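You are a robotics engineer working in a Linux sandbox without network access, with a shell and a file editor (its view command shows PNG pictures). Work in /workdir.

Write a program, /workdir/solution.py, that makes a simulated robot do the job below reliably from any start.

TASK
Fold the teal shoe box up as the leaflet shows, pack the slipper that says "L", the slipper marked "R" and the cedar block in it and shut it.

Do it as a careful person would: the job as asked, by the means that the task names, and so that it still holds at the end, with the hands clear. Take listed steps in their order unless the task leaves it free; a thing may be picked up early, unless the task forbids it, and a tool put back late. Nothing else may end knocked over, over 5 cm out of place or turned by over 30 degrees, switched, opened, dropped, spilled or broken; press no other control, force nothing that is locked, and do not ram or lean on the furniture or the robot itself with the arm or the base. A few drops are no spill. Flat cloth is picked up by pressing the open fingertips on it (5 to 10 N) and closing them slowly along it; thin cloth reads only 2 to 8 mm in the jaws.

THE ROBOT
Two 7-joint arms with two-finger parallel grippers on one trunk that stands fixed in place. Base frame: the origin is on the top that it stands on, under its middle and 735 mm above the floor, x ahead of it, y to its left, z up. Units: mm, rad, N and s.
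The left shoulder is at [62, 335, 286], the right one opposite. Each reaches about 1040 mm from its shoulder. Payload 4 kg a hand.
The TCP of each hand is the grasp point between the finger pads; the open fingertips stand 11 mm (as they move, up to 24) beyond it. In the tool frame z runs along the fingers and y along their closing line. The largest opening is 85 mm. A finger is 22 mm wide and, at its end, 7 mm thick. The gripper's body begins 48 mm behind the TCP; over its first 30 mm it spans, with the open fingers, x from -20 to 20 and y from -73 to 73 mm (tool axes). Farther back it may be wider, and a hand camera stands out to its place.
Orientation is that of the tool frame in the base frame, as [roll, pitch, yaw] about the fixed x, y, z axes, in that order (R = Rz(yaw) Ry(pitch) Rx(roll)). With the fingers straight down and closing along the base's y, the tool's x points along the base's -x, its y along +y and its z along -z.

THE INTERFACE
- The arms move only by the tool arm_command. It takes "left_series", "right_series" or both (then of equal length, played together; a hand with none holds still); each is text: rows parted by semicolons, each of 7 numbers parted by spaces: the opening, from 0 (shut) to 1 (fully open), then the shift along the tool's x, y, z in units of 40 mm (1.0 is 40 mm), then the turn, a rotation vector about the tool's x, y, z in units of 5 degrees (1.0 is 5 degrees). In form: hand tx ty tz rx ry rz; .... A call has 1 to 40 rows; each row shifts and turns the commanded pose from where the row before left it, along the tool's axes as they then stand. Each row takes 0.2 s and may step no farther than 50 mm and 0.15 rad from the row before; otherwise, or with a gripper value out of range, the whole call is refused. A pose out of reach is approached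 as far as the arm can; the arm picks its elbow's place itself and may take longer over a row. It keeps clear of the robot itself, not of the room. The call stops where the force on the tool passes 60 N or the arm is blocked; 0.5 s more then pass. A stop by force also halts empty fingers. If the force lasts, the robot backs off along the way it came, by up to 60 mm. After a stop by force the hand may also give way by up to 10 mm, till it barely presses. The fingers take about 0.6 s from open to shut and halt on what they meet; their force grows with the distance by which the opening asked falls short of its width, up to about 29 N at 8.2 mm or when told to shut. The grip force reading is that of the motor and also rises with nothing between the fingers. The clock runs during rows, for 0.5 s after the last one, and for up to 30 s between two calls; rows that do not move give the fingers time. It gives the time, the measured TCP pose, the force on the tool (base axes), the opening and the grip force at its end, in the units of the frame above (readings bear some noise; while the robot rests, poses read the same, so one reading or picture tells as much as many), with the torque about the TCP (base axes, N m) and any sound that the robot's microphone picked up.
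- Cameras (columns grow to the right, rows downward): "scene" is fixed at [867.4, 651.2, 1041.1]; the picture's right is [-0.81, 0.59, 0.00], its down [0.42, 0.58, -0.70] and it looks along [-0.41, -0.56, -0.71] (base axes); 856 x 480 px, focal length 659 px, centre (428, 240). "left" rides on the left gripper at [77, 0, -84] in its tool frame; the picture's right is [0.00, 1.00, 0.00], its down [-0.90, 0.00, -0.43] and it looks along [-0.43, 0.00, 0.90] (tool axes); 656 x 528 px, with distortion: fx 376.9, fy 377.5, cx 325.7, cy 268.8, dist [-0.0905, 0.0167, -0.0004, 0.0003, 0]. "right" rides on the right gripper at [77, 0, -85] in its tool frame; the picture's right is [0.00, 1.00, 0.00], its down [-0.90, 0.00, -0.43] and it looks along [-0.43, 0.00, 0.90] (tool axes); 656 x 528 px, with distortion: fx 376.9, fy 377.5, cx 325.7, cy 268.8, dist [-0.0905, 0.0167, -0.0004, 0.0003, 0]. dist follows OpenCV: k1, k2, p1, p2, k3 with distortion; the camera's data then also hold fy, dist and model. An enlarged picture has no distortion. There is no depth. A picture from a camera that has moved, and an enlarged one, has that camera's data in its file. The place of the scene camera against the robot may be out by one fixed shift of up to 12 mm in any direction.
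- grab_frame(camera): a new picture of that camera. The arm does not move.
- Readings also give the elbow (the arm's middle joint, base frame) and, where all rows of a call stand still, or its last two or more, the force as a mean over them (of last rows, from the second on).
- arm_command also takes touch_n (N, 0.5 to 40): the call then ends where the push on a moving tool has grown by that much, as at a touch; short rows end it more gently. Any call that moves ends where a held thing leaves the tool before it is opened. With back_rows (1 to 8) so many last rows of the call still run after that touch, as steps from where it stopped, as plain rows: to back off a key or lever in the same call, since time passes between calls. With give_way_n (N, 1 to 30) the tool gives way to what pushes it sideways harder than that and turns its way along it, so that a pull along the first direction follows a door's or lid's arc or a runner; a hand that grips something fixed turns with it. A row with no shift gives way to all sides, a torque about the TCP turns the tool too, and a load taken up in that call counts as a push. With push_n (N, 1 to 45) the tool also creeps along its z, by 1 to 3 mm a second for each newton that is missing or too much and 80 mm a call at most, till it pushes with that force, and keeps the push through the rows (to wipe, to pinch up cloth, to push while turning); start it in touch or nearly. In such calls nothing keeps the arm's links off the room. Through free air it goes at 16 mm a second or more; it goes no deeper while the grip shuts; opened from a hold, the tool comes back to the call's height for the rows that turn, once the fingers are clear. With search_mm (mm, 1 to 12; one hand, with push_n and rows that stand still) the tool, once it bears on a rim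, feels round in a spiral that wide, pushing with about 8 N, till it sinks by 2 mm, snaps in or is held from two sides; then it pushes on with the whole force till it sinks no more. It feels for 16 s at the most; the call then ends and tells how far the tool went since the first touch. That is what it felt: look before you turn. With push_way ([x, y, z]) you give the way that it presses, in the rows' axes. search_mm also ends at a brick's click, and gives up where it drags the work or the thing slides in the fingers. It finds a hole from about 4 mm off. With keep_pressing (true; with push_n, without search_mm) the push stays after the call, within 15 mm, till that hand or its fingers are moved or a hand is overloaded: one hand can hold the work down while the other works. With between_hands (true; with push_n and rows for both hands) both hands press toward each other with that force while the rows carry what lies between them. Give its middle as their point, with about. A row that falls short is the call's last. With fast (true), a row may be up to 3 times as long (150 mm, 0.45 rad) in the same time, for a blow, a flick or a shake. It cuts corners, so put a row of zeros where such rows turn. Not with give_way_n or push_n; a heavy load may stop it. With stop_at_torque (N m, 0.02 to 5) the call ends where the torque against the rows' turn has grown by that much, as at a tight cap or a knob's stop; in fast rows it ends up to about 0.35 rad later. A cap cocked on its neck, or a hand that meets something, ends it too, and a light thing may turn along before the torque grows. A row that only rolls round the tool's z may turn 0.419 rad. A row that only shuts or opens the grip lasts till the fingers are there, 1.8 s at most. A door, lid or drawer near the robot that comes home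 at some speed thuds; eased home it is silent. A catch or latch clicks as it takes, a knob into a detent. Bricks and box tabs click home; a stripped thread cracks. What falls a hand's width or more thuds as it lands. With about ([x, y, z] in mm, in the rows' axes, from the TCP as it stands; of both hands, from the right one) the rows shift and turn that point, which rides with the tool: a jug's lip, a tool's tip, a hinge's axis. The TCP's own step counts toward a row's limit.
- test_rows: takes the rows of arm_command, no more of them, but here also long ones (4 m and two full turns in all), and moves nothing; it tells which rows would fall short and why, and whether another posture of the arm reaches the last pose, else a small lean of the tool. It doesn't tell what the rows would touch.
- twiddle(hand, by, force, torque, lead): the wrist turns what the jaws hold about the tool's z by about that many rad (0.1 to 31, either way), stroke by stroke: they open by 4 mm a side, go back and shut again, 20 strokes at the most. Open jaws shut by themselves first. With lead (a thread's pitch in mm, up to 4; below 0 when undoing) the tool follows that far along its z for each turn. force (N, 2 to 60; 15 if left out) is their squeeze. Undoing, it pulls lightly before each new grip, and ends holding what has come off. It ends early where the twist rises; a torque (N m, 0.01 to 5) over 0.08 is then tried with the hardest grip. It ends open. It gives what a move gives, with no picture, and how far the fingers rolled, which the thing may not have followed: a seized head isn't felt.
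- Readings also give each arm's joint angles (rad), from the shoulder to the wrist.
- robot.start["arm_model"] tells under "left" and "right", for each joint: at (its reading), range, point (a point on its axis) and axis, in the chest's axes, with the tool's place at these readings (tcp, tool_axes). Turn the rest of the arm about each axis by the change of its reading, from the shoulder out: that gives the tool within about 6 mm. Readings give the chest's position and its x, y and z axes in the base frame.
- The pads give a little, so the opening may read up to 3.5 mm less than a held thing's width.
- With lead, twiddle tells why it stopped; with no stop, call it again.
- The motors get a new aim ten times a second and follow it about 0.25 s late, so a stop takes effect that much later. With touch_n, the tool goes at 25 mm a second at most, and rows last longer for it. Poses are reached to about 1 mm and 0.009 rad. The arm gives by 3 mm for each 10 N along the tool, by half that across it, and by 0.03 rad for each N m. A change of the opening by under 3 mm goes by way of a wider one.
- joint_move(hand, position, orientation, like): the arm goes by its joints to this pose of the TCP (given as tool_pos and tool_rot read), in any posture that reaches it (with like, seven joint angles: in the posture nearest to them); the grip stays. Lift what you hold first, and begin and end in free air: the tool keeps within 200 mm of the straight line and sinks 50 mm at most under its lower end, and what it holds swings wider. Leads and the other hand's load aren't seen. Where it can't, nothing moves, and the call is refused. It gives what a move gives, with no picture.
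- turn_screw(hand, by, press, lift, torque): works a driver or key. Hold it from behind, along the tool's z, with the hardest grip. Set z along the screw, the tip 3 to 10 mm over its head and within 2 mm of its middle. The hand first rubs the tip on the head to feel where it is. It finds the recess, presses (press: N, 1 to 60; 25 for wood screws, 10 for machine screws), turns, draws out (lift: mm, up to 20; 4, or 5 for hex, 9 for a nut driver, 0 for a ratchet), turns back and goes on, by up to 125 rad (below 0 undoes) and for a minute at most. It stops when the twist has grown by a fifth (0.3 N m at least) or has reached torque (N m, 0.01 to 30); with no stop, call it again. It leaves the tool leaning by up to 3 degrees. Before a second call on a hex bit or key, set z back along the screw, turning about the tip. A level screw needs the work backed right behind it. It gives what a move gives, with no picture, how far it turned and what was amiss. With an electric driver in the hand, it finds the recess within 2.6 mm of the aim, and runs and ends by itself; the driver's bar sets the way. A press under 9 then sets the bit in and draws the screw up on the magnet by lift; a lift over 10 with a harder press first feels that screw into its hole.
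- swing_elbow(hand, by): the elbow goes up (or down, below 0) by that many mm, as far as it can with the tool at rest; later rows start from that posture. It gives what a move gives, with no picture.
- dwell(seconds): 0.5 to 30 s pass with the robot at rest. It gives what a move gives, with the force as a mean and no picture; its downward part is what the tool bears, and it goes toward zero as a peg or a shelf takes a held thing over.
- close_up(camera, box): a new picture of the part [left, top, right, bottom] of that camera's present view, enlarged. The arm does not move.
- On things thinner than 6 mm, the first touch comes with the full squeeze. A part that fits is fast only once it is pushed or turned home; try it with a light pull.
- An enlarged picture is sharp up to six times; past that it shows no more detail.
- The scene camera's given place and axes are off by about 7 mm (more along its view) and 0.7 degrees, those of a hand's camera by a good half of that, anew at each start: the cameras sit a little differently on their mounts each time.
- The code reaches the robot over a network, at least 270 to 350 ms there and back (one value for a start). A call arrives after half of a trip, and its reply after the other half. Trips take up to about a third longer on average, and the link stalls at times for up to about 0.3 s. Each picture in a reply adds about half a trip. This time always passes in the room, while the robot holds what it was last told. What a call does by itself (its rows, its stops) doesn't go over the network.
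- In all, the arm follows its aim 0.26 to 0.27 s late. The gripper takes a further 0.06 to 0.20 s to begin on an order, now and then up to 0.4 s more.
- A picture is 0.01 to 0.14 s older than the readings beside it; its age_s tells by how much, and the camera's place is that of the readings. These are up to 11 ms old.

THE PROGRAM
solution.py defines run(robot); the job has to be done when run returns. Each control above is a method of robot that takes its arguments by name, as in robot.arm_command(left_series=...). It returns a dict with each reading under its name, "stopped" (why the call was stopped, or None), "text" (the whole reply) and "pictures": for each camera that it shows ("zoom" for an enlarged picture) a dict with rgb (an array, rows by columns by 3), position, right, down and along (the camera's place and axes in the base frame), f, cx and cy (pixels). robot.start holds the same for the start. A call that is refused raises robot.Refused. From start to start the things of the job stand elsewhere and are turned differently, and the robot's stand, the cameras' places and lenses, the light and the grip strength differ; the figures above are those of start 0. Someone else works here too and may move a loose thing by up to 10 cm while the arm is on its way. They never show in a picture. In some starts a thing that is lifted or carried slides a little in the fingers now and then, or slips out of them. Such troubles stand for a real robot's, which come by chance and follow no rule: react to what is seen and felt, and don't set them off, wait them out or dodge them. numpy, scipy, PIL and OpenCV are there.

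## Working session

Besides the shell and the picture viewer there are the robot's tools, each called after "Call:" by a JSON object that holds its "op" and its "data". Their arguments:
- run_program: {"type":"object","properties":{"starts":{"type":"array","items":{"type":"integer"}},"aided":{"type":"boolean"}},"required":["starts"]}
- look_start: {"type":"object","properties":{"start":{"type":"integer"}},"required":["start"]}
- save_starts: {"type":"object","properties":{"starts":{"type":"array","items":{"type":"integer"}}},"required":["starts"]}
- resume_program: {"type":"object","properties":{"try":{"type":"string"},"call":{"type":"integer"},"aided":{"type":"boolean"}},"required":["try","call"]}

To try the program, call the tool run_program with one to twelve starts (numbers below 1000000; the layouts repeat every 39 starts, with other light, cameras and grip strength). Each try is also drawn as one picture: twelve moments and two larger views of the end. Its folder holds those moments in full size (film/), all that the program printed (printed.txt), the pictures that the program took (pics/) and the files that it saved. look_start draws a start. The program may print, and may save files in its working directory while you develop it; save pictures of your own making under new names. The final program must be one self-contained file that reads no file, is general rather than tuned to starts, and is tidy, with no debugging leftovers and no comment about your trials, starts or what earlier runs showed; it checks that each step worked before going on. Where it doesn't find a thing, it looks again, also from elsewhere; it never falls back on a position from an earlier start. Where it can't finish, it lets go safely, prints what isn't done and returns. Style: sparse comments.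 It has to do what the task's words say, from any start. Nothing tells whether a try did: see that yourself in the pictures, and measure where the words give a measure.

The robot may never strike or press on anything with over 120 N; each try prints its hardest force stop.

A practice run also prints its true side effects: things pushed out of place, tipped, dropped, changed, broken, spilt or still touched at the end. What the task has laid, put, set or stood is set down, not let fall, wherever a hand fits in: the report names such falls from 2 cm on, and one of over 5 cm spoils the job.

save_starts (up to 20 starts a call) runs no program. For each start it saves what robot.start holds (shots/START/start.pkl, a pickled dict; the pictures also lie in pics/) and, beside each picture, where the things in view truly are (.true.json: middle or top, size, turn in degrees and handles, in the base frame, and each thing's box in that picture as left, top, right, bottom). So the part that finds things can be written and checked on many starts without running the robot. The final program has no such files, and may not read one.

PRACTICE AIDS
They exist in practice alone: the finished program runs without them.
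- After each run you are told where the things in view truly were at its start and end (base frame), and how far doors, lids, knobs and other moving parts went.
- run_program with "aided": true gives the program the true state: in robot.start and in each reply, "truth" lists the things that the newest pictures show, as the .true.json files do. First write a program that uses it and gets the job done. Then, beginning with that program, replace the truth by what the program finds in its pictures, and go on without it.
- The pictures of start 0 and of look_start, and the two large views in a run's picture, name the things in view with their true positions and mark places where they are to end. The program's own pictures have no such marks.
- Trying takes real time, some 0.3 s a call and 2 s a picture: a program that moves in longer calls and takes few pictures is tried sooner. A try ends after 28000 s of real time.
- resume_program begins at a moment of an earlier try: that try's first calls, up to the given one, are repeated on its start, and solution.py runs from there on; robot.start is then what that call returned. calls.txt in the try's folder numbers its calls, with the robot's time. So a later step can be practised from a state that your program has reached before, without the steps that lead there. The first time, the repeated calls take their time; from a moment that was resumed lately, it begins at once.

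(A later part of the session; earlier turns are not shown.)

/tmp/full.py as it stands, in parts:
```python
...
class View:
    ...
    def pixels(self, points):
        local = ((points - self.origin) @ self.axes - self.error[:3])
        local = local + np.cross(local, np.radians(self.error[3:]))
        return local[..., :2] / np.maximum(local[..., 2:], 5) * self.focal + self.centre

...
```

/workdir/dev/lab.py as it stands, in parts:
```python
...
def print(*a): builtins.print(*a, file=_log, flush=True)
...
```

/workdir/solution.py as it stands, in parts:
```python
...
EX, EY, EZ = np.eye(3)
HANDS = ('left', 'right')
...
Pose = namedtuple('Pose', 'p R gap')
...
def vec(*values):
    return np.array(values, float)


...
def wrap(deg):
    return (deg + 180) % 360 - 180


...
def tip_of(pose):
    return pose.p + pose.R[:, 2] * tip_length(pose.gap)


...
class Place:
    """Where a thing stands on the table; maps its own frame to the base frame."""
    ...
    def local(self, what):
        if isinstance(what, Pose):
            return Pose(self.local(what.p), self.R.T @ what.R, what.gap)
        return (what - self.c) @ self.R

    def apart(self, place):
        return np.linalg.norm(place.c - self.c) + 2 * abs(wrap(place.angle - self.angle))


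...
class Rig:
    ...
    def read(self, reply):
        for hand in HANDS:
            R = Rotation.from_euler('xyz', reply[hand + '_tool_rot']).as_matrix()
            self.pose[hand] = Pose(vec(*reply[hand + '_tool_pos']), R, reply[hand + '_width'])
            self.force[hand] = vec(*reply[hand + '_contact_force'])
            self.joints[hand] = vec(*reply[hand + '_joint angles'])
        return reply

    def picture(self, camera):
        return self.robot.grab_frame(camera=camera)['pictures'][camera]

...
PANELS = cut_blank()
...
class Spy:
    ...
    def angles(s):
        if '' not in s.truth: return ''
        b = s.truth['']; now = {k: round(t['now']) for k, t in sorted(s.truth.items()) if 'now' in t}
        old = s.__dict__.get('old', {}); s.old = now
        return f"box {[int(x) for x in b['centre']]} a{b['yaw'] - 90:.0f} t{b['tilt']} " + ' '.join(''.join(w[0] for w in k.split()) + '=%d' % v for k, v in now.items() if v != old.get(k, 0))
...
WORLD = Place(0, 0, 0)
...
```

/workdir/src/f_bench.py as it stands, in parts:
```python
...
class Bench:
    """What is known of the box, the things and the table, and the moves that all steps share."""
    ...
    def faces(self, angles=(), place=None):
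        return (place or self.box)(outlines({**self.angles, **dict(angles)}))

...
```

```bash
cd /workdir; cat dev/lab.py; cat last.sh mk.sh mont.py; ls runs | tail -5; ls runs/$(ls -t runs | head -1); cat dev/start0.py | head -c 600; python3 -c "
import json,glob
f=sorted(glob.glob('shots/14/pics/*.true.json'))
print(f)
d=json.load(open(f[-1]))
for t in d['things']: print(t)
"
```

```text
import builtins, time
_log = open('log.txt', 'w')
def print(*a): builtins.print(*a, file=_log, flush=True)
np.set_printoptions(precision=1, suppress=True, linewidth=200)
class Spy:
    def __init__(s, robot):
        s.r = robot; s.truth = {}; s.fresh = []; s.Refused = robot.Refused; s.n = 0; s.calls = 0
        s.start = dict(robot.start); s.note(s.start)
        if 'left_tool_pos' not in s.start: s.start.update(s.dwell(seconds=0.5))
        if 'arm_model' not in s.start: s.start.update(START0)
        s.scene = (robot.start.get('pictures') or {}).get('scene')
    def note(s, r):
        for t in r.get('truth') or []:
            n = t['name'].replace('teal shoe box', '').strip()
            if n != 'slipper': s.truth[n] = t
        if r.get('truth'):
            s.fresh = [t['name'].replace('teal shoe box', '').strip() for t in r['truth']]
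            s.slippers = [t for t in r['truth'] if t['name'] == 'slipper']
        return r
    def __getattr__(s, name):
        def call(**kw):
            r = s.note(getattr(s.r, name)(**kw)); s.calls += 1
            if name not in ('grab_frame', 'close_up'):
                ex = [l for l in r['text'].split('\n') if not re.match('(left|right)[_ ]|chest|clock|stops so', l)]
                if ex: print('   >>', s.calls, name, ex)
            return r
        return call
    def angles(s):
        if '' not in s.truth: return ''
        b = s.truth['']; now = {k: round(t['now']) for k, t in sorted(s.truth.items()) if 'now' in t}
        old = s.__dict__.get('old', {}); s.old = now
        return f"box {[int(x) for x in b['centre']]} a{b['yaw'] - 90:.0f} t{b['tilt']} " + ' '.join(''.join(w[0] for w in k.split()) + '=%d' % v for k, v in now.items() if v != old.get(k, 0))
    def place(s):
        b = s.truth['']; return Place(*b['centre'][:2], b['yaw'] - 90)
    def zoom(s, name, pt, half=190, cam='scene'):
        if cam == 'scene': p = s.scene = s.scene or s.grab_frame(camera='scene')['pictures']['scene']
        else: p = s.grab_frame(camera=cam)['pictures'][cam]
        d = np.asarray(pt) - p['position']; z = d @ p['along']
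        u = p['cx'] + p['f'] * (d @ p['right']) / z; v = p['cy'] + p['f'] * (d @ p['down']) / z; k = half * p['f'] / z
        H, W = p['rgb'].shape[:2]; s.n += 1
        r = s.close_up(camera=cam, box=[int(max(0, u - k)), int(max(0, v - k)), int(min(W, u + k)), int(min(H, v + k))])
        cv2.imwrite('v%02d_%s.png' % (s.n, name), r['pictures']['zoom']['rgb'][:, :, ::-1])
def setup(robot):
    global spy, r, pl, box
    spy = Spy(robot); r = Rig(spy); pl = Planner(r); box = spy.place()
    for h in HANDS:
        if r.aim[h].gap < 5: r.aim[h] = moved(r.aim[h], gap=0)
def setbox():
    global box
    box = spy.place()
def rep(n, h='left'):
    print(spy.calls, n, 'tip', box.local(tip_of(r.pose[h])), 'g%.1f' % r.pose[h].gap, 'F', r.force[h] @ box.R, 'Fo', r.force[other(h)] @ box.R, spy.angles())
def see(name, at=(0, 0, 70), half=190, cam='scene'): spy.zoom(name, box(vec(*at)), half, cam)
WORLD = Place(0, 0, 0)
def park(h, z=300):
    s = 1 if h == 'left' else -1
    role = {a: [[tip_at(vec(380, 400 * s, z), attitude(a), r.aim[h].gap)]] for a in (0, 90 * s, -90 * s)}
    c = pl.cast([role], WORLD, hands=[h])[1][0]; r.enter(h, c.strokes[0], c.posture)
def cast(*roles, hands=HANDS):
    t = time.time(); m, cs_ = pl.cast(roles, box, hands=hands)
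    print('cast %.2f' % m, [(c.hand, c.key, round(float(c.merit), 2)) for c in cs_], '%.1fs' % (time.time() - t))
    if len(cs_) == 1: park(other(cs_[0].hand))
    else:
        room = lambda c: clearance(c.balls[0], RADII, r.arm[other(c.hand)].balls(r.joints[other(c.hand)][None]), RADII)
        if max(map(room, cs_)) < 40: park(cs_[0].hand)
    for c in (cs_ if len(cs_) == 1 else sorted(cs_, key=lambda c: -room(c))): r.enter(c.hand, box(sum(c.strokes, [])), c.posture)
    return cs_
def mv(h, path, **kw): return r.move(h, box(path), **kw)
def up(h, z): return r.move(h, raised(r.aim[h], z))
def do(cs_, i, step=30, swing=0.13, **kw):
    cs_ = cs_ if isinstance(cs_, list) else [cs_]
    if r.play({c.hand: box(c.strokes[i]) for c in cs_}, step=step, swing=swing, **kw): see('stop'); raise Failed
    rep('s%d' % i, cs_[0].hand)
def solo(h, role):
    c = pl.cast([role], box, hands=[h])[1][0]; print('solo', h, c.key, '%.2f' % c.merit); r.enter(h, box(sum(c.strokes, [])), c.posture); return c
rm -f /tmp/m.png; d=$(ls -d /workdir/runs/* | sort -V | tail -1); cat $d/log.txt; tail -1 $d/calls.txt; ls $d/v*.png >/dev/null 2>&1 && python3 /workdir/mont.py ${2:-3} ${1:-520} $d/v*.png
cd /workdir; cat src/a_core.py src/b_arm.py src/c_blank.py src/e_plan.py dev/start0.py dev/lab.py "$@" > solution.py
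import sys,cv2,numpy as np,glob,os
cols=int(sys.argv[1]); w=int(sys.argv[2]); fs=sys.argv[3:]
ims=[cv2.imread(f) for f in fs]
ims=[cv2.resize(i,(w,int(w*i.shape[0]/i.shape[1])),interpolation=cv2.INTER_AREA) for i in ims]
h=max(i.shape[0] for i in ims)
ims=[np.pad(i,((0,h-i.shape[0]),(0,0),(0,0))) for i in ims]
for i,f in zip(ims,fs): cv2.putText(i,os.path.basename(f)[:-4],(4,18),0,0.6,(0,0,255),2)
while len(ims)%cols: ims.append(ims[0]*0)
cv2.imwrite('/tmp/m.png',np.vstack([np.hstack(ims[i:i+cols]) for i in range(0,len(ims),cols)]))
039_start14
040_start14
041_start14
042_start14
043_start14
calls.txt
film
film.png
log.txt
pics
printed.txt
solution.py
v01_a.png
v02_t2.png
v03_t3.png
v04_t4.png
v05_p.png
v06_look.png
v07_end.png
START0 = {'arm_model': {'left': {'at': [0.43005, 0.20787, -0.29531, 1.55107, 0.06109, 1.39155, 2.41135], 'range': [[-3.05433, 3.05433], [-2.19911, 2.19911], [-3.05433, 3.05433], [0.03491, 2.53073], [-3.05433, 3.05433], [-2.04204, 2.04204], [-3.05433, 3.05433]], 'point': [[60.0, 330.0, -128.3], [62.2, 334.9, 0.0], [104.4, 322.6, 205.9], [139.7, 299.7, 412.1], [288.3, 158.1, 375.4], [365.8, 88.4, 356.5], [365.7, 88.3, 189.0]], 'axis': [[0.0, 0.0, -1.0], [0.4169, 0.9089, 0.0], [0.1876, -0.0861, 0.9785], [0.6577, 0.7508, -0.0601], [0.7331, -0.6564, -0.1781], [0.6671, 0.745, 0.0], [0.0001, -0.0001,['shots/14/pics/000_left.true.json', 'shots/14/pics/000_right.true.json', 'shots/14/pics/000_scene.true.json']
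{'name': 'teal shoe box', 'centre': [280.0, -57.0, 2.0], 'size': [216.0, 148.0, 3.0], 'yaw': 103.0, 'tilt': 0, 'foot_top_z': [0.0, 3.0], 'box': [301, 245, 417, 356]}
{'name': 'slipper', 'centre': [218.0, 381.0, 25.0], 'size': [152.0, 64.0, 34.0], 'yaw': 21.0, 'tilt': 0, 'foot_top_z': [8.0, 42.0], 'box': [450, 151, 492, 176]}
{'name': 'teal shoe box inside', 'top': [276.0, -58.0, 3.0], 'size': [172.0, 121.0], 'yaw': 103.0}
{'name': 'slipper', 'centre': [250.0, 293.0, 25.0], 'size': [152.0, 64.0, 34.0], 'yaw': 18.0, 'tilt': 0, 'foot_top_z': [8.0, 42.0], 'box': [457, 178, 484, 203]}
{'name': 'cedar block', 'centre': [361.0, 383.0, 17.0], 'size': [60.0, 30.0, 17.0], 'yaw': -66.0, 'tilt': 0, 'foot_top_z': [8.0, 25.0], 'box': [503, 176, 519, 200]}
{'name': 'teal shoe box right front ear', 'centre': [356.0, 103.0, 2.0], 'handles': [[346.0, 129.0, 2.0]], 'moves': 'turns', 'axis': [0.97, 0.22, 0.0], 'pivot': [365.0, 70.0, 2.0], 'now': -0.0, 'shut_open': [90.0, 0.0], 'box': [417, 248, 453, 283]}
{'name': 'teal shoe box front wall', 'centre': [388.0, -32.0, 2.0], 'moves': 'turns', 'axis': [0.22, -0.97, 0.0], 'pivot': [353.0, -41.0, 2.0], 'now': 0.0, 'shut_open': [90.0, 0.0], 'box': [366, 271, 447, 372]}
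{'name': 'teal shoe box right outer wall', 'centre': [248.0, 84.0, 2.0], 'moves': 'turns', 'axis': [0.97, 0.22, 0.0], 'pivot': [256.0, 49.0, 2.0], 'now': 0.0, 'shut_open': [90.0, 0.0], 'box': [358, 222, 432, 270]}
{'name': 'teal shoe box right wall top', 'centre': [239.0, 123.0, 2.0], 'moves': 'turns', 'axis': [0.97, 0.22, 0.0], 'pivot': [240.0, 120.0, 2.0], 'now': 0.0, 'shut_open': [90.0, 0.0], 'box': [375, 221, 432, 244]}
{'name': 'teal shoe box right inner wall', 'centre': [230.0, 162.0, 2.0], 'handles': [[224.0, 189.0, 2.0]], 'moves': 'turns', 'axis': [0.97, 0.22, 0.0], 'pivot': [238.0, 126.0, 2.0], 'now': 0.0, 'shut_open': [90.0, 0.0], 'box': [377, 200, 444, 242]}
{'name': 'teal shoe box left front ear', 'centre': [418.0, -168.0, 2.0], 'handles': [[420.0, -196.0, 2.0]], 'moves': 'turns', 'axis': [-0.97, -0.22, 0.0], 'pivot': [412.0, -134.0, 2.0], 'now': -0.0, 'shut_open': [90.0, 0.0], 'box': [350, 356, 399, 401]}
{'name': 'teal shoe box right back ear', 'centre': [143.0, 54.0, 2.0], 'handles': [[141.0, 82.0, 2.0]], 'moves': 'turns', 'axis': [0.97, 0.22, 0.0], 'pivot': [149.0, 20.0, 2.0], 'now': 0.0, 'shut_open': [90.0, 0.0], 'box': [330, 216, 371, 246]}
{'name': 'teal shoe box back wall', 'centre': [172.0, -82.0, 2.0], 'moves': 'turns', 'axis': [-0.22, 0.97, 0.0], 'pivot': [208.0, -74.0, 2.0], 'now': -0.0, 'shut_open': [90.0, 0.0], 'box': [272, 235, 357, 324]}
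{'name': 'teal shoe box left outer wall', 'centre': [313.0, -198.0, 2.0], 'moves': 'turns', 'axis': [-0.97, -0.22, 0.0], 'pivot': [305.0, -163.0, 2.0], 'now': 0.0, 'shut_open': [90.0, 0.0], 'box': [278, 325, 365, 391]}
{'name': 'teal shoe box left wall top', 'centre': [322.0, -237.0, 2.0], 'moves': 'turns', 'axis': [-0.97, -0.22, 0.0], 'pivot': [321.0, -234.0, 2.0], 'now': 0.0, 'shut_open': [90.0, 0.0], 'box': [278, 357, 343, 393]}
{'name': 'teal shoe box left back ear', 'centre': [205.0, -217.0, 2.0], 'handles': [[215.0, -243.0, 2.0]], 'moves': 'turns', 'axis': [-0.97, -0.22, 0.0], 'pivot': [195.0, -184.0, 2.0], 'now': 0.0, 'shut_open': [90.0, 0.0], 'box': [258, 310, 301, 352]}
```

```bash
cd /workdir && ls runs/043_start14/pics | head -20; tail -5 runs/043_start14/calls.txt | cut -c1-200; cat runs/043_start14/printed.txt | head; df -h . | tail -1; du -sh runs
```

```text
282_scene.json
282_scene.png
283_zoom.json
283_zoom.png
286_zoom.json
286_zoom.png
288_zoom.json
288_zoom.png
290_zoom.json
290_zoom.png
294_zoom.json
294_zoom.png
305_zoom.json
305_zoom.png
308_zoom.json
308_zoom.png
250 573.1 s arm_command
251 575.3 s joint_move
252 575.6 s close_up
253 606.7 s dwell
254 607.0 s close_up
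/dev/vda        252G  2.0G   80G   3% /
370M	runs
```

```bash
cd /workdir && cat > dev/wrap.py <<'EOF'


# ======== development wrapper
import builtins, time, pickle, base64, traceback, sys
np.set_printoptions(precision=1, suppress=True, linewidth=200)
_log = open('log.txt', 'w'); _tr = open('trace.txt', 'w')
def trace(*a): builtins.print(*a, file=_tr, flush=True)
def log(*a): builtins.print(f'#{spy.calls}', *a, file=_log, flush=True); trace('==', *a)
def print(*a):
    builtins.print(*a); tb = sys.exc_info()[2]
    log('PRINT', *a, '@' + ','.join(f'{f.name}:{f.lineno}' for f in traceback.extract_tb(tb)[1:] if f.name != 'g') if tb else '')
def abbr(k): return k if isinstance(k, str) else ''.join(w[0] for w in k[0].split()) + '+-'[k[1] < 0]
TN = {'front wall': 'front', 'back wall': 'back', 'lid': 'lid', 'tuck flap': 'flap', 'flap': 'flap', 'lid flap': 'flap'}
for _w, _s in (('right', 1), ('left', -1)):
    for _a, _b in (('front ear', 'front ear'), ('back ear', 'back ear'), ('outer wall', 'outer'), ('wall top', 'top'), ('inner wall', 'inner'), ('wing', 'wing'), ('lid wing', 'wing'), ('dust flap', 'wing')):
        TN[f'{_w} {_a}'] = (_b, _s)
class Spy:
    def __init__(s, robot):
        s.r = robot; s.Refused = robot.Refused; s.calls = RESUME[0] if RESUME else 0; s.rec = []; s.ang = {}; s.box = None; s.things = []; s.n = 0; s.clock = 0
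        s.start = dict(robot.start)
        if 'left_tool_pos' not in s.start: s.start.update(robot.dwell(seconds=0.5)); s.calls += 1
        if RESUME: s.start.update(pickle.loads(base64.b64decode(RESUME[1]))['start'])
        s.note(s.start); s.rec.append(('start', {}, s.lean(s.start)))
    def lean(s, r):
        return {**r, 'pictures': {k: {**p, 'rgb': None} for k, p in (r.get('pictures') or {}).items()}}
    def note(s, r):
        s.clock = r.get('clock', s.clock)
        for t in r.get('truth') or []:
            n = t['name'].replace('teal shoe box', '').strip()
            if n == '': s.box = Place(*t['centre'][:2], t['yaw'] - 90); s.tilt = t['tilt']
            elif 'now' in t: s.ang[TN.get(n, n)] = t['now']
            elif n in ('slipper', 'cedar block'): s.things = [o for o in s.things if o['name'] != n or np.linalg.norm(vec(*o['centre']) - t['centre']) > 20] + [t]
    def __getattr__(s, name):
        def call(**kw):
            where = ','.join(f.name for f in traceback.extract_stack()[:-1] if f.filename == run.__code__.co_filename and f.name not in ('run', 'carry_out', 'play', 'move', 'g', '<listcomp>', '<module>'))
            try: r = getattr(s.r, name)(**kw)
            except s.Refused as e:
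                s.calls += 1; s.rec.append((name, kw, str(e))); log('REFUSED', name, where, str(e)[:150]); raise
            s.calls += 1; s.note(r); s.rec.append((name, kw, s.lean(r)))
            if name not in ('grab_frame', 'close_up'):
                ex = [l for l in r['text'].split('\n') if l and not re.match('(left|right)[_ ]|chest|clock|stops so', l)]
                b = B.box if B and B.box else WORLD; out = []
                for h in HANDS:
                    if h + '_series' in kw or kw.get('hand') == h:
                        p = Pose(vec(*r[h + '_tool_pos']), Rotation.from_euler('xyz', r[h + '_tool_rot']).as_matrix(), r[h + '_width'])
                        out.append(f"{h[0]} {b.local(tip_of(p))} g{p.gap:.1f} F{vec(*r[h + '_contact_force']) @ b.R}")
                trace(s.calls, '%.0fs' % s.clock, name[:5], where, *out, {k: v for k, v in kw.items() if k in ('push_n', 'touch_n')} or '', ex or '')
                if ex and not ('touch_n' in kw and len(ex) == 1 and 'heard' not in ex[0]) and not ('push_n' in kw and not r['stopped'] and 'heard' not in ' '.join(ex)): log('>>', where, ' | '.join(ex)[:170])
            return r
        return call
def hook(cls, name, after=None, before=None):
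    f = getattr(cls, name)
    def g(self, *a, **k):
        if before: before(self, *a, **k)
        out = f(self, *a, **k)
        if after: after(self, out, *a, **k)
        return out
    setattr(cls, name, g)
def pl(p): return '(%.0f,%.0f,%.1f)' % (*p.c[:2], p.angle)
def keep_rgb(v, out, picture, *a):
    rgb = picture['rgb']
    if picture.get('dist') is not None: rgb = cv2.undistort(np.uint8(rgb), np.vstack([np.c_[np.diag(v.focal), v.centre], EZ]), vec(*picture['dist']))
    v.bgr = np.ascontiguousarray(np.uint8(rgb)[:, :, ::-1]); VIEWS.append(v); del VIEWS[:-8]
def overlay(name, views, b):
    ims = []
    for v in views:
        im = v.bgr.copy(); im[v.open == 0] //= 2
        for f in b.faces() + [f for n, p in b.things.items() for f in p(THINGS[n].faces)]:
            cv2.polylines(im, [np.int32(np.clip(v.pixels(f), -5000, 5000) * 8)], True, (0, 0, 255), 1, cv2.LINE_AA, 3)
        ims.append(cv2.resize(im, (656, 528)))
    cv2.imwrite('v%03d_%s.jpg' % (spy.calls, name), np.hstack(ims))
SHOWN = {}
def state_text(b):
    out = [pl(b.box)]
    if spy.box: out.append('err(%.1f,%.1f,%.1f)' % (*spy.box.local(b.box.c)[:2], wrap(b.box.angle - spy.box.angle)) + (f' TILT{spy.tilt}' if spy.tilt else ''))
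    for k in PANELS:
        e, t = round(b.angles.get(k, 0)), round(spy.ang.get(k, 0))
        o = SHOWN.get(k, (0, 0))
        if abs(e - o[0]) > 3 or abs(t - o[1]) > 1: out.append(f'{abbr(k)}={e}' + (f'/{t}' if spy.box else '')); SHOWN[k] = e, t
    return ' '.join(out)
def snapshot(tag):
    b = B
    st = dict(start={k: spy.start[k] for k in ('arm_model',)}, bench={k: v for k, v in b.__dict__.items() if k not in ('rig', 'eyes', 'planner')}, errors=b.eyes.errors, planner={k: v for k, v in b.planner.__dict__.items() if k != 'rig'},
              aim={h: tuple(p) for h, p in b.rig.aim.items()}, unsure=b.rig.unsure, steps=[{k: v for k, v in s.__dict__.items() if k in ('tried', 'locked', 'bent', 'toes', 'seated')} for s in STEPS])
    enc = lambda v: ('P', *v.c[:2], v.angle, v.c[2]) if isinstance(v, Place) else {k: enc(x) for k, x in v.items()} if isinstance(v, dict) else v
    st['bench'] = enc(st['bench']); SNAPS[spy.calls] = base64.b64encode(pickle.dumps(st, 2)).decode()
def restore(b):
    st = pickle.loads(base64.b64decode(RESUME[1]))
    dec = lambda v: Place(*v[1:]) if isinstance(v, tuple) and v[:1] == ('P',) else {k: dec(x) for k, x in v.items()} if isinstance(v, dict) else v
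    b.__dict__.update(dec(st['bench'])); b.eyes.errors.update(st['errors']); b.planner.__dict__.update(st['planner']); b.rig.aim = {h: Pose(*p) for h, p in st['aim'].items()}; b.rig.unsure = st['unsure']
    for s, d in zip(STEPS, st['steps']):
        for k, v in d.items():
            if k == 'toes': s.toes[:] = v
            else: setattr(s, k, v)
VIEWS, STEPS, SNAPS, B, SH = [], [], {}, None, [0]
hook(View, '__init__', keep_rgb)
hook(Step, '__init__', lambda s, *a: STEPS.append(s))
hook(Bench, '__init__', lambda b, *a: globals().update(B=b))
hook(Bench, 'refined', lambda b, out, views, place, *a: (SH.append(out[2]), trace('   refined', pl(out[0]), 'moved %.1f share %.2f' % (out[0].apart(place), out[2]))))
def inspected(b, views, *a, **k): log('  look s%.2f' % SH[-1], state_text(b)); overlay('look', VIEWS[-2:] if not views else views, b); snapshot('look')
hook(Bench, 'inspect', inspected)
hook(Eyes, 'calibrate', lambda e, out, *a: log('calibrated s%.2f' % out[1], e.errors['left'], e.errors['right']))
def things_text(b):
    out = []
    for n, p in b.things.items():
        T = [t for t in spy.things if t['name'] == n[:len(t['name'])]]
        t = min(T, key=lambda t: np.linalg.norm(t['centre'] - p.c)) if T else None
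        out.append(f'{n[-1]}{pl(p)}' + (' e(%.0f,%.0f,%.0f)' % (*p.local(vec(*t['centre']))[:2], wrap(t['yaw'] - p.angle)) if t else ''))
    return ' '.join(out)
hook(Bench, 'find_things', lambda b, *a: (log('things', things_text(b)), overlay('things', VIEWS[-1:], b)))
hook(Bench, 'survey', lambda b, *a: (log('survey', state_text(b)), snapshot('survey')))
hook(Bench, 'feel_edge', lambda b, *a: (log('edge %.0f' % b.edge), snapshot('edge')))
hook(Bench, 'shift', None, lambda b, places: log('SHIFT to', pl(places[-1])))
hook(Planner, 'enter', None, lambda p, cs, *a, **k: trace('   enter', [(c.hand, c.key, round(float(c.merit), 2)) for c in cs or []]))
for _c in [c for c in list(globals().values()) if isinstance(c, type) and issubclass(c, Step) and 'act' in c.__dict__]:
    hook(_c, 'act', None, lambda s: log('%.0fs' % spy.clock, s.name.upper(), s.tried or ''))
if RESUME:
    Bench.survey = restore
    _fe = Bench.feel_edge; Bench.feel_edge = lambda b: b.edge or _fe(b)
_run = run
def run(robot):
    global spy
    spy = Spy(robot); t = time.process_time()
    try: _run(spy)
    except StopIteration: pass
    except Exception: log(traceback.format_exc(limit=-4))
    finally:
        log('end %.0fs cpu %.0f' % (spy.clock, time.process_time() - t))
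        pickle.dump(spy.rec, open('rec.pkl', 'wb'), 2); pickle.dump(SNAPS, open('snaps.pkl', 'wb'), 2)
EOF
cat > mk.py <<'EOF'
"""mk.py [RUN CALL] [extra.py...]: builds the development solution.py; mk.py final: the plain one."""
import sys,glob,pickle,os
os.chdir('/workdir'); a=sys.argv[1:]
src=''.join(open(f).read() for f in sorted(glob.glob('src/*.py')))
if a[:1]!=['final']:
    extra=[x for x in a if x.endswith('.py')]; a=[x for x in a if x not in extra]; res=None
    if a:
        d=glob.glob(f'runs/{int(a[0]):03d}_*')[0]; S=pickle.load(open(d+'/snaps.pkl','rb')); res=(int(a[1]),S[int(a[1])]); print(d)
    src+=f'\nRESUME = {res!r}\n'+open('dev/wrap.py').read()+''.join(open(x).read() for x in extra)
open('solution.py','w').write(src); compile(src,'s','exec')
EOF
cat > L.sh <<'EOF'
# L.sh n : logs of the last n runs
for d in $(ls -d /workdir/runs/* | sort -V | tail -${1:-1}); do echo "--- $(basename $d)"; cut -c1-260 $d/log.txt; done
EOF
rm -f mk.sh log.txt trace.txt; python3 mk.py
```

```text
(no output)
```

Call:
{"op": "run_program", "data": {"starts": [14], "aided": true}}

```text
start 14: the program ran to its end; ended at 528 s after 242 calls; force stops 0; side effects: none; picture: runs/044_start14/film.png
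truly, at the start (base frame, mm): teal shoe box middle [280.0, -57.0, 2.0], turned 103.0 degrees; slipper middle [218.0, 381.0, 25.0], turned 21.0 degrees; teal shoe box inside top [276.0, -58.0, 3.0], turned 103.0 degrees; slipper middle [250.0, 293.0, 25.0], turned 18.0 degrees; cedar block middle [361.0, 383.0, 17.0], turned -66.0 degrees; teal shoe box right front ear middle [356.0, 103.0, 2.0], turned to -0.0 degrees (shut 90.0, open 0.0); teal shoe box front wall middle [388.0, -32.0, 2.0], turned to 0.0 degrees (shut 90.0, open 0.0); teal shoe box right outer wall middle [248.0, 84.0, 2.0], turned to 0.0 degrees (shut 90.0, open 0.0); teal shoe box right wall top middle [239.0, 123.0, 2.0], turned to 0.0 degrees (shut 90.0, open 0.0); teal shoe box right inner wall middle [230.0, 162.0, 2.0], turned to 0.0 degrees (shut 90.0, open 0.0); teal shoe box left front ear middle [418.0, -168.0, 2.0], turned to -0.0 degrees (shut 90.0, open 0.0); teal shoe box right back ear middle [143.0, 54.0, 2.0], turned to 0.0 degrees (shut 90.0, open 0.0); teal shoe box back wall middle [172.0, -82.0, 2.0], turned to -0.0 degrees (shut 90.0, open 0.0); teal shoe box left outer wall middle [313.0, -198.0, 2.0], turned to 0.0 degrees (shut 90.0, open 0.0); teal shoe box left wall top middle [322.0, -237.0, 2.0], turned to 0.0 degrees (shut 90.0, open 0.0); teal shoe box left back ear middle [205.0, -217.0, 2.0], turned to 0.0 degrees (shut 90.0, open 0.0)
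truly, at the end (base frame, mm): teal shoe box middle [385.0, -54.0, 14.0], turned 112.0 degrees; slipper middle [218.0, 381.0, 25.0], turned 21.0 degrees; teal shoe box inside top [381.0, -55.0, 15.0], turned 112.0 degrees; slipper middle [250.0, 293.0, 25.0], turned 18.0 degrees; cedar block middle [361.0, 383.0, 17.0], turned -66.0 degrees; teal shoe box right inner wall middle [324.0, 65.0, 87.0], turned to 37.6 degrees (shut 90.0, open 0.0); teal shoe box right wall top middle [317.0, 95.0, 63.0], turned to 67.8 degrees (shut 90.0, open 0.0); teal shoe box right front ear middle [381.0, 59.0, 60.0], turned to 87.2 degrees (shut 90.0, open 0.0); teal shoe box left inner wall middle [444.0, -227.0, 62.0], turned to 9.6 degrees (shut 90.0, open 0.0); teal shoe box left front ear middle [459.0, -140.0, 60.0], turned to 85.8 degrees (shut 90.0, open 0.0); teal shoe box left back ear middle [342.0, -185.0, 48.0], turned to 88.2 degrees (shut 90.0, open 0.0); teal shoe box right outer wall middle [331.0, 72.0, 37.0], turned to 39.6 degrees (shut 90.0, open 0.0); teal shoe box right back ear middle [264.0, 13.0, 48.0], turned to 87.7 degrees (shut 90.0, open 0.0); teal shoe box front wall middle [451.0, -27.0, 62.0], turned to 82.5 degrees (shut 90.0, open 0.0); teal shoe box left wall top middle [450.0, -223.0, 24.0], turned to 74.3 degrees (shut 90.0, open 0.0); teal shoe box left outer wall middle [437.0, -189.0, 17.0], turned to 5.1 degrees (shut 90.0, open 0.0)
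truly, parts that move: teal shoe box right front ear turns from 90 (shut) to 0 (open) degrees: -0 at the start, -73.5 to 167.8 on the way, 87.2 at the end; teal shoe box front wall turns from 90 (shut) to 0 (open) degrees: 0 at the start, 0 to 160.6 on the way, 82.5 at the end; teal shoe box right outer wall turns from 90 (shut) to 0 (open) degrees: 0 at the start, -0.1 to 92.2 on the way, 39.6 at the end; teal shoe box right wall top turns from 90 (shut) to 0 (open) degrees: 0 at the start, -0.1 to 155.3 on the way, 67.8 at the end; teal shoe box right inner wall turns from 90 (shut) to 0 (open) degrees: 0 at the start, -0.1 to 84 on the way, 37.6 at the end; teal shoe box left front ear turns from 90 (shut) to 0 (open) degrees: -0 at the start, -73.5 to 167.7 on the way, 85.8 at the end; teal shoe box right back ear turns from 90 (shut) to 0 (open) degrees: 0 at the start, 0 to 171.6 on the way, 87.7 at the end; teal shoe box back wall turns from 90 (shut) to 0 (open) degrees: -0 at the start, -0.2 to 85.1 on the way, 37.9 at the end
back and side walls: the side wall did not fold over the ears
back and side walls: a hand met something on its way down
back and side walls: a hand met something on its way down
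back and side walls: a hand met something on its way down
Stopped at: back and side walls. Not done: back and side walls, slipper L, slipper R, cedar block, tuck flap, shutting the lid.
```

```bash
cd /workdir && sh L.sh
```

```text
--- 044_start14
#14 calibrated s0.99 [-1.7  2.3  0.1  0.2 -0.   0. ] [ 4.6 -4.3 -3.6  0.8 -0.1 -0.1]
#16 things L(219,380,18.6) e(-1,1,2) R(251,293,20.5) e(-1,0,-3) k(360,383,-66.1) e(0,1,0)
#16 survey (281,-57,13.0) err(0.8,-0.7,-0.0)
#16 44s FRONT WALL 
#35   look s0.98 (277,-62,11.2) err(-0.1,-0.4,0.2) front=83/83 fe+=-37/-35 fe-=-34/-35
#39 edge 433
#39 SHIFT to (343,-55,0.0)
#52   look s0.99 (343,-56,0.2) err(0.0,-1.1,0.2)
#52 136s BACK EARS 
#65   look s0.99 (343,-58,0.4) err(0.3,-1.3,0.4) fe+=-33/-32 be+=89/89 be-=88/88
#65 165s FRONT EARS 
#80   look s0.99 (342,-58,0.2) err(0.4,-0.9,0.2) fe+=87/88
#80 196s FRONT EARS 
#95   look s0.99 (341,-59,0.4) err(0.8,-0.8,0.4) fe-=87/87
#95 226s INNER SIDE WALLS 
#109   look s0.97 (338,-60,0.3) err(0.1,-0.7,0.3) t+=47/80 i+=45/10 t-=48/80 i-=45/10
#109 260s OUTER SIDE WALLS 
#122   look s0.95 (338,-60,0.0) err(0.5,-1.1,0.0) o+=18/18 t+=40/70 i+=40/8 o-=6/6 t-=43/74
#122 286s BACK AND SIDE WALLS 
#150 PRINT back and side walls: the side wall did not fold over the ears @act:1331,roll:1369
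#160   look s0.73 (364,-59,-0.5) err(0.9,0.8,0.5) back=26/46 lid=-12/-67 flap=-14/0 o+=48/48 t+=67/58 i+=67/42 w+=7/1
#160 SHIFT to (383,-55,20.0)
#175   look s0.71 (383,-55,20.4) err(1.2,0.3,0.4) TILT6 front=88/83 back=21/36 lid=-27/-67 w+=3/1 i-=41/10
#175 398s BACK AND SIDE WALLS 1
#192 PRINT back and side walls: a hand met something on its way down @act:1330,raise_back:1347,lower:843
#200   look s0.72 (387,-55,20.8) err(1.3,-1.5,-0.2) TILT10 back=26/38 lid=-35/-40 flap=-3/0 o+=43/44 t+=45/66 i+=45/36 t-=37/74 i-=37/10
#200 447s BACK AND SIDE WALLS 2
#205 PRINT back and side walls: a hand met something on its way down @act:1330,raise_back:1347,lower:843
#213   look s0.81 (386,-55,21.0) err(-0.3,-0.6,0.0) TILT6 back=27/34 lid=-36/-37 be+=90/92 o+=39/40 t+=66/73 i+=67/41 o-=11/5
#213 472s BACK AND SIDE WALLS 3
#230 PRINT back and side walls: a hand met something on its way down @act:1330,raise_back:1347,lower:843
#238   look s0.77 (385,-55,21.6) err(-1.0,-1.1,-0.4) TILT10 back=29/38 lid=-39/-39 be+=87/88 t+=46/68 i+=45/38 w+=-1/1
#242 PRINT Stopped at: back and side walls. Not done: back and side walls, slipper L, slipper R, cedar block, tuck flap, shutting the lid. @carry_out:1636
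#242 end 528s cpu 14
```

```bash
cd /workdir && d=runs/044_start14; awk '$1>=17 && $1<=32 || $1>=110 && $1<=156' $d/trace.txt | grep -v '^==' | cut -c1-210; python3 mont.py 1 1100 $d/v122*.jpg $d/v160*.jpg
```

```text
17 51s arm_c act,stage,enter,enter,travel r [165.9  29.5 149.3] g0.0 F[ 0.2 -0.4  0.1]  
18 56s arm_c act,stage,enter,enter,travel l [-30.3  61.9 148.8] g0.0 F[-0.7 -0.4 -0.7]  
21 59s arm_c act,lower l [-30.8  62.5  56.9] g0.0 F[-1.2 -0.1  0.1] r [165.6  29.2  53.6] g0.0 F[-1.   0.   1.7]  
22 62s arm_c act,lower l [-29.9  62.1  11.7] g0.0 F[-0.3  0.7 -0.4] r [164.6  29.9   5.4] g0.0 F[ 0.5 -0.  -1. ] {'touch_n': 8} 
23 64s arm_c act,push l [-29.8  61.6   4.8] g0.0 F[-0.2  5.1 28.9] {'push_n': 30} 
24 65s arm_c act,pry r [164.6  30.   -0.5] g0.0 F[-1.9 -0.8  3.9]  
25 67s arm_c act,pry,push r [157.5  29.9   0.3] g0.0 F[ 9.7 -0.3 -0.5] {'push_n': 12} 
26 74s arm_c act,pry,push r [139.5  28.7  46.8] g0.0 F[11.4 -2.3  6.1] {'push_n': 12} 
27 78s arm_c act,do r [ 48.7 -44.5  43.3] g0.0 F[4.  0.6 0.4]  
28 82s arm_c act,do r [ 29.6 -44.2  19.2] g0.0 F[ 3.5 -2.2 18.2]  
29 85s arm_c act,do r [103.6 -45.1 151.3] g0.0 F[-1.4 -1.   0.8]  
30 87s arm_c act l [-30.4  63.2 145.4] g0.0 F[ 0.5 -0.7 -0.2]  
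31 91s arm_c review,inspect,enter,enter l [-60.5 104.8 314. ] g85.5 F[-0.1 -0.3  0. ] r [ -39.8 -119.5  319.6] g85.2 F[ 0.2 -0.   0.2]  
32 92s joint review,inspect,enter,enter,arrive,jump l [-60.9 105.9 318.5] g85.5 F[ 0.4 -0.2 -0.1]  
110 266s arm_c act,stage,enter,enter l [ -0.3 185.3 149.9] g60.7 F[ 0.7 -0.6 -0.1] r [   1.5 -183.8  150.6] g60.5 F[-0.1  0.1  1. ]  
113 268s arm_c act,lower l [ -0.8 184.6  93.4] g60.7 F[-0.2  0.6  0.2] r [   1.1 -184.2   94.5] g60.5 F[0.7 1.4 0.4]  
114 271s arm_c act,lower l [ -0.5 183.3  48.1] g60.7 F[ 0.   0.9 -0.6] r [   0.4 -184.4   48.3] g60.5 F[0.5 0.3 0.6] {'touch_n': 8} 
115 273s arm_c act,pinch,grip l [ -0.3 182.4  42.5] g2.7 F[ 0.8 -2.3 -0.2] r [   1.1 -183.1   42.9] g2.7 F[-0.2  1.9 -0.6]  
116 276s arm_c act,do l [  0.8 159.4  92.2] g3.3 F[-0.3  3.7  0.4] r [   0.9 -159.    93.4] g3.5 F[ 1.4 -3.9 -0.5]  
117 278s arm_c act,do l [  0.3 176.5  65.5] g2.7 F[-0.3 -1.7 -1. ] r [   0.8 -176.9   66.8] g3.5 F[0.1 1.2 0.1]  
118 280s arm_c act,grip l [  0.7 177.2  71.3] g60.3 F[ 0.7 -0.  -0.3] r [   0.8 -176.9   73. ] g60.4 F[-0.9 -0.5  0.2]  
119 282s arm_c act,do l [ -1.1 176.3 160.7] g60.3 F[0.2 0.7 0.5] r [   0.1 -177.5  158.1] g60.4 F[ 0.6  0.1 -1.1]  
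120 286s arm_c review,inspect,enter,enter l [-31.4 118.3 316.9] g85.2 F[-0.  -0.8  0.2] r [ -31.  -118.2  318.3] g85.3 F[ 0.6  0.3 -0.1]  
123 292s arm_c act,raise_back,stage,enter,enter l [-82.6 104.5 188.3] g40.6 F[-0.2  0.3 -0.6] r [-119.3 -104.8  189. ] g40.5 F[ 0.7 -0.1 -0.3]  
126 295s arm_c act,raise_back,lower r [-120.8 -106.7  108.7] g40.5 F[ 0.3 -0.3  0.1]  
127 298s arm_c act,raise_back,lower r [-119.8 -106.4   37.9] g40.5 F[ 1.6 -0.4  0.5] {'touch_n': 8} 
128 300s arm_c act,raise_back,pinch,grip r [-120.5 -106.4   36.1] g3.4 F[-0.2 -0.2  0.1]  
129 304s arm_c act,raise_back,do r [ -92.2 -104.5   64.4] g3.4 F[-12.   -0.6  30.5]  
130 305s arm_c act,raise_back,do l [-82.6 104.5 188.6] g40.6 F[0.6 0.5 0.3]  
131 307s arm_c act,raise_back,lower l [-82.  105.4 108.8] g40.6 F[ 1.1 -0.7  0.6]  
132 310s arm_c act,raise_back,lower l [-82.2 104.5  51.2] g40.6 F[-0.7 -0.1  0.8] {'touch_n': 8} 
133 312s arm_c act,raise_back,pinch,grip l [-81.7 105.1  49. ] g3.0 F[-0.3  2.4  0.6]  
134 313s arm_c act,raise_back,leave_ear,grip r [ -92.2 -104.3   64.3] g34.7 F[-11.4  -0.5  24.6]  
135 315s arm_c act,raise_back,leave_ear r [ -38.5 -104.5  171.8] g34.7 F[-0.7 -0.1  1.1]  
136 318s arm_c act,raise_back,do l [-52.6 104.4  45.2] g2.7 F[-0.7  0.2 -0.1]  
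137 321s arm_c act,raise_back,do r [ -47.2 -104.8  189. ] g39.9 F[ 0.7 -0.5  0.3]  
138 322s arm_c act,raise_back,lower r [ -46.8 -106.7  118.1] g39.9 F[0.  0.9 0.8]  
139 326s arm_c act,raise_back,lower r [ -47.2 -105.9   47.2] g39.9 F[-0.5  0.2  0.1] {'touch_n': 8} 
140 328s arm_c act,raise_back,pinch,grip r [ -46.9 -105.8   45.5] g3.0 F[ 0.4  1.7 -0.1]  
141 330s arm_c act,raise_back,leave_ear,grip l [-52.2 104.2  46.5] g34.8 F[-0.2 -0.9  0.2]  
142 331s arm_c act,raise_back,leave_ear l [-25.5 105.1 169.6] g34.8 F[-0.6  0.6 -1.3]  
143 334s arm_c act,raise_back,do r [ -30.2 -104.9   31.8] g3.0 F[-1.  -0.8  6.8]  
144 336s arm_c act,raise_back,push r [ -30.  -104.9   31.5] g3.0 F[-0.1 -1.3 13.5] {'push_n': 15} 
145 339s arm_c act,roll,enter,enter,travel l [  3.7 188.5 151.4] g85.2 F[-0.2  0.1 -1.3]  
146 340s arm_c act,roll,lower l [  4.3 186.6  93.4] g85.2 F[ 0.3  0.1 -0.1]  
147 344s arm_c act,roll,lower l [  5.1 159.3  32.1] g85.2 F[ 0.2 -0.1 -0.5] {'touch_n': 8} 
148 349s arm_c act,roll,do l [ 4.9 75.7 85.4] g85.2 F[0.7 1.7 0.3]  
149 354s arm_c act,roll,do l [ 1.1 87.7 39.4] g57.6 F[-7.6  6.  39.3]  
150 358s arm_c act,roll,do l [ 1.3 97.  34.4] g56.4 F[ -2.8 -10.5  14.4]  
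151 359s arm_c withdraw l [ 1.3 97.3 34.9] g54.5 F[0.1 0.7 2.9] {'touch_n': 3} ["stopped in row 1 (left hand): the force on the tool changed by as much as was asked; the commanded pose now lies on the row's lin
152 361s arm_c withdraw,grip l [ 4.9 96.  43.7] g76.4 F[ 1.3 -0.1  8.2]  
153 364s arm_c withdraw l [ 14.8  97.9 168.9] g74.3 F[-0.8  0.8 -0.2]  
154 365s arm_c withdraw,grip r [ -30.2 -104.5   25. ] g22.9 F[ 0.1  0.7 -0.3]  
155 368s arm_c withdraw r [ -13.1 -104.8  167.1] g22.9 F[-0.1 -0.8  0.6]  
156 371s arm_c review,inspect,enter,enter l [ 40.2 168.1 372.4] g85.1 F[-1.   0.1 -0.1] r [  38.9 -167.1  371.8] g84.5 F[ 0.6 -0.2  0.5]  
```

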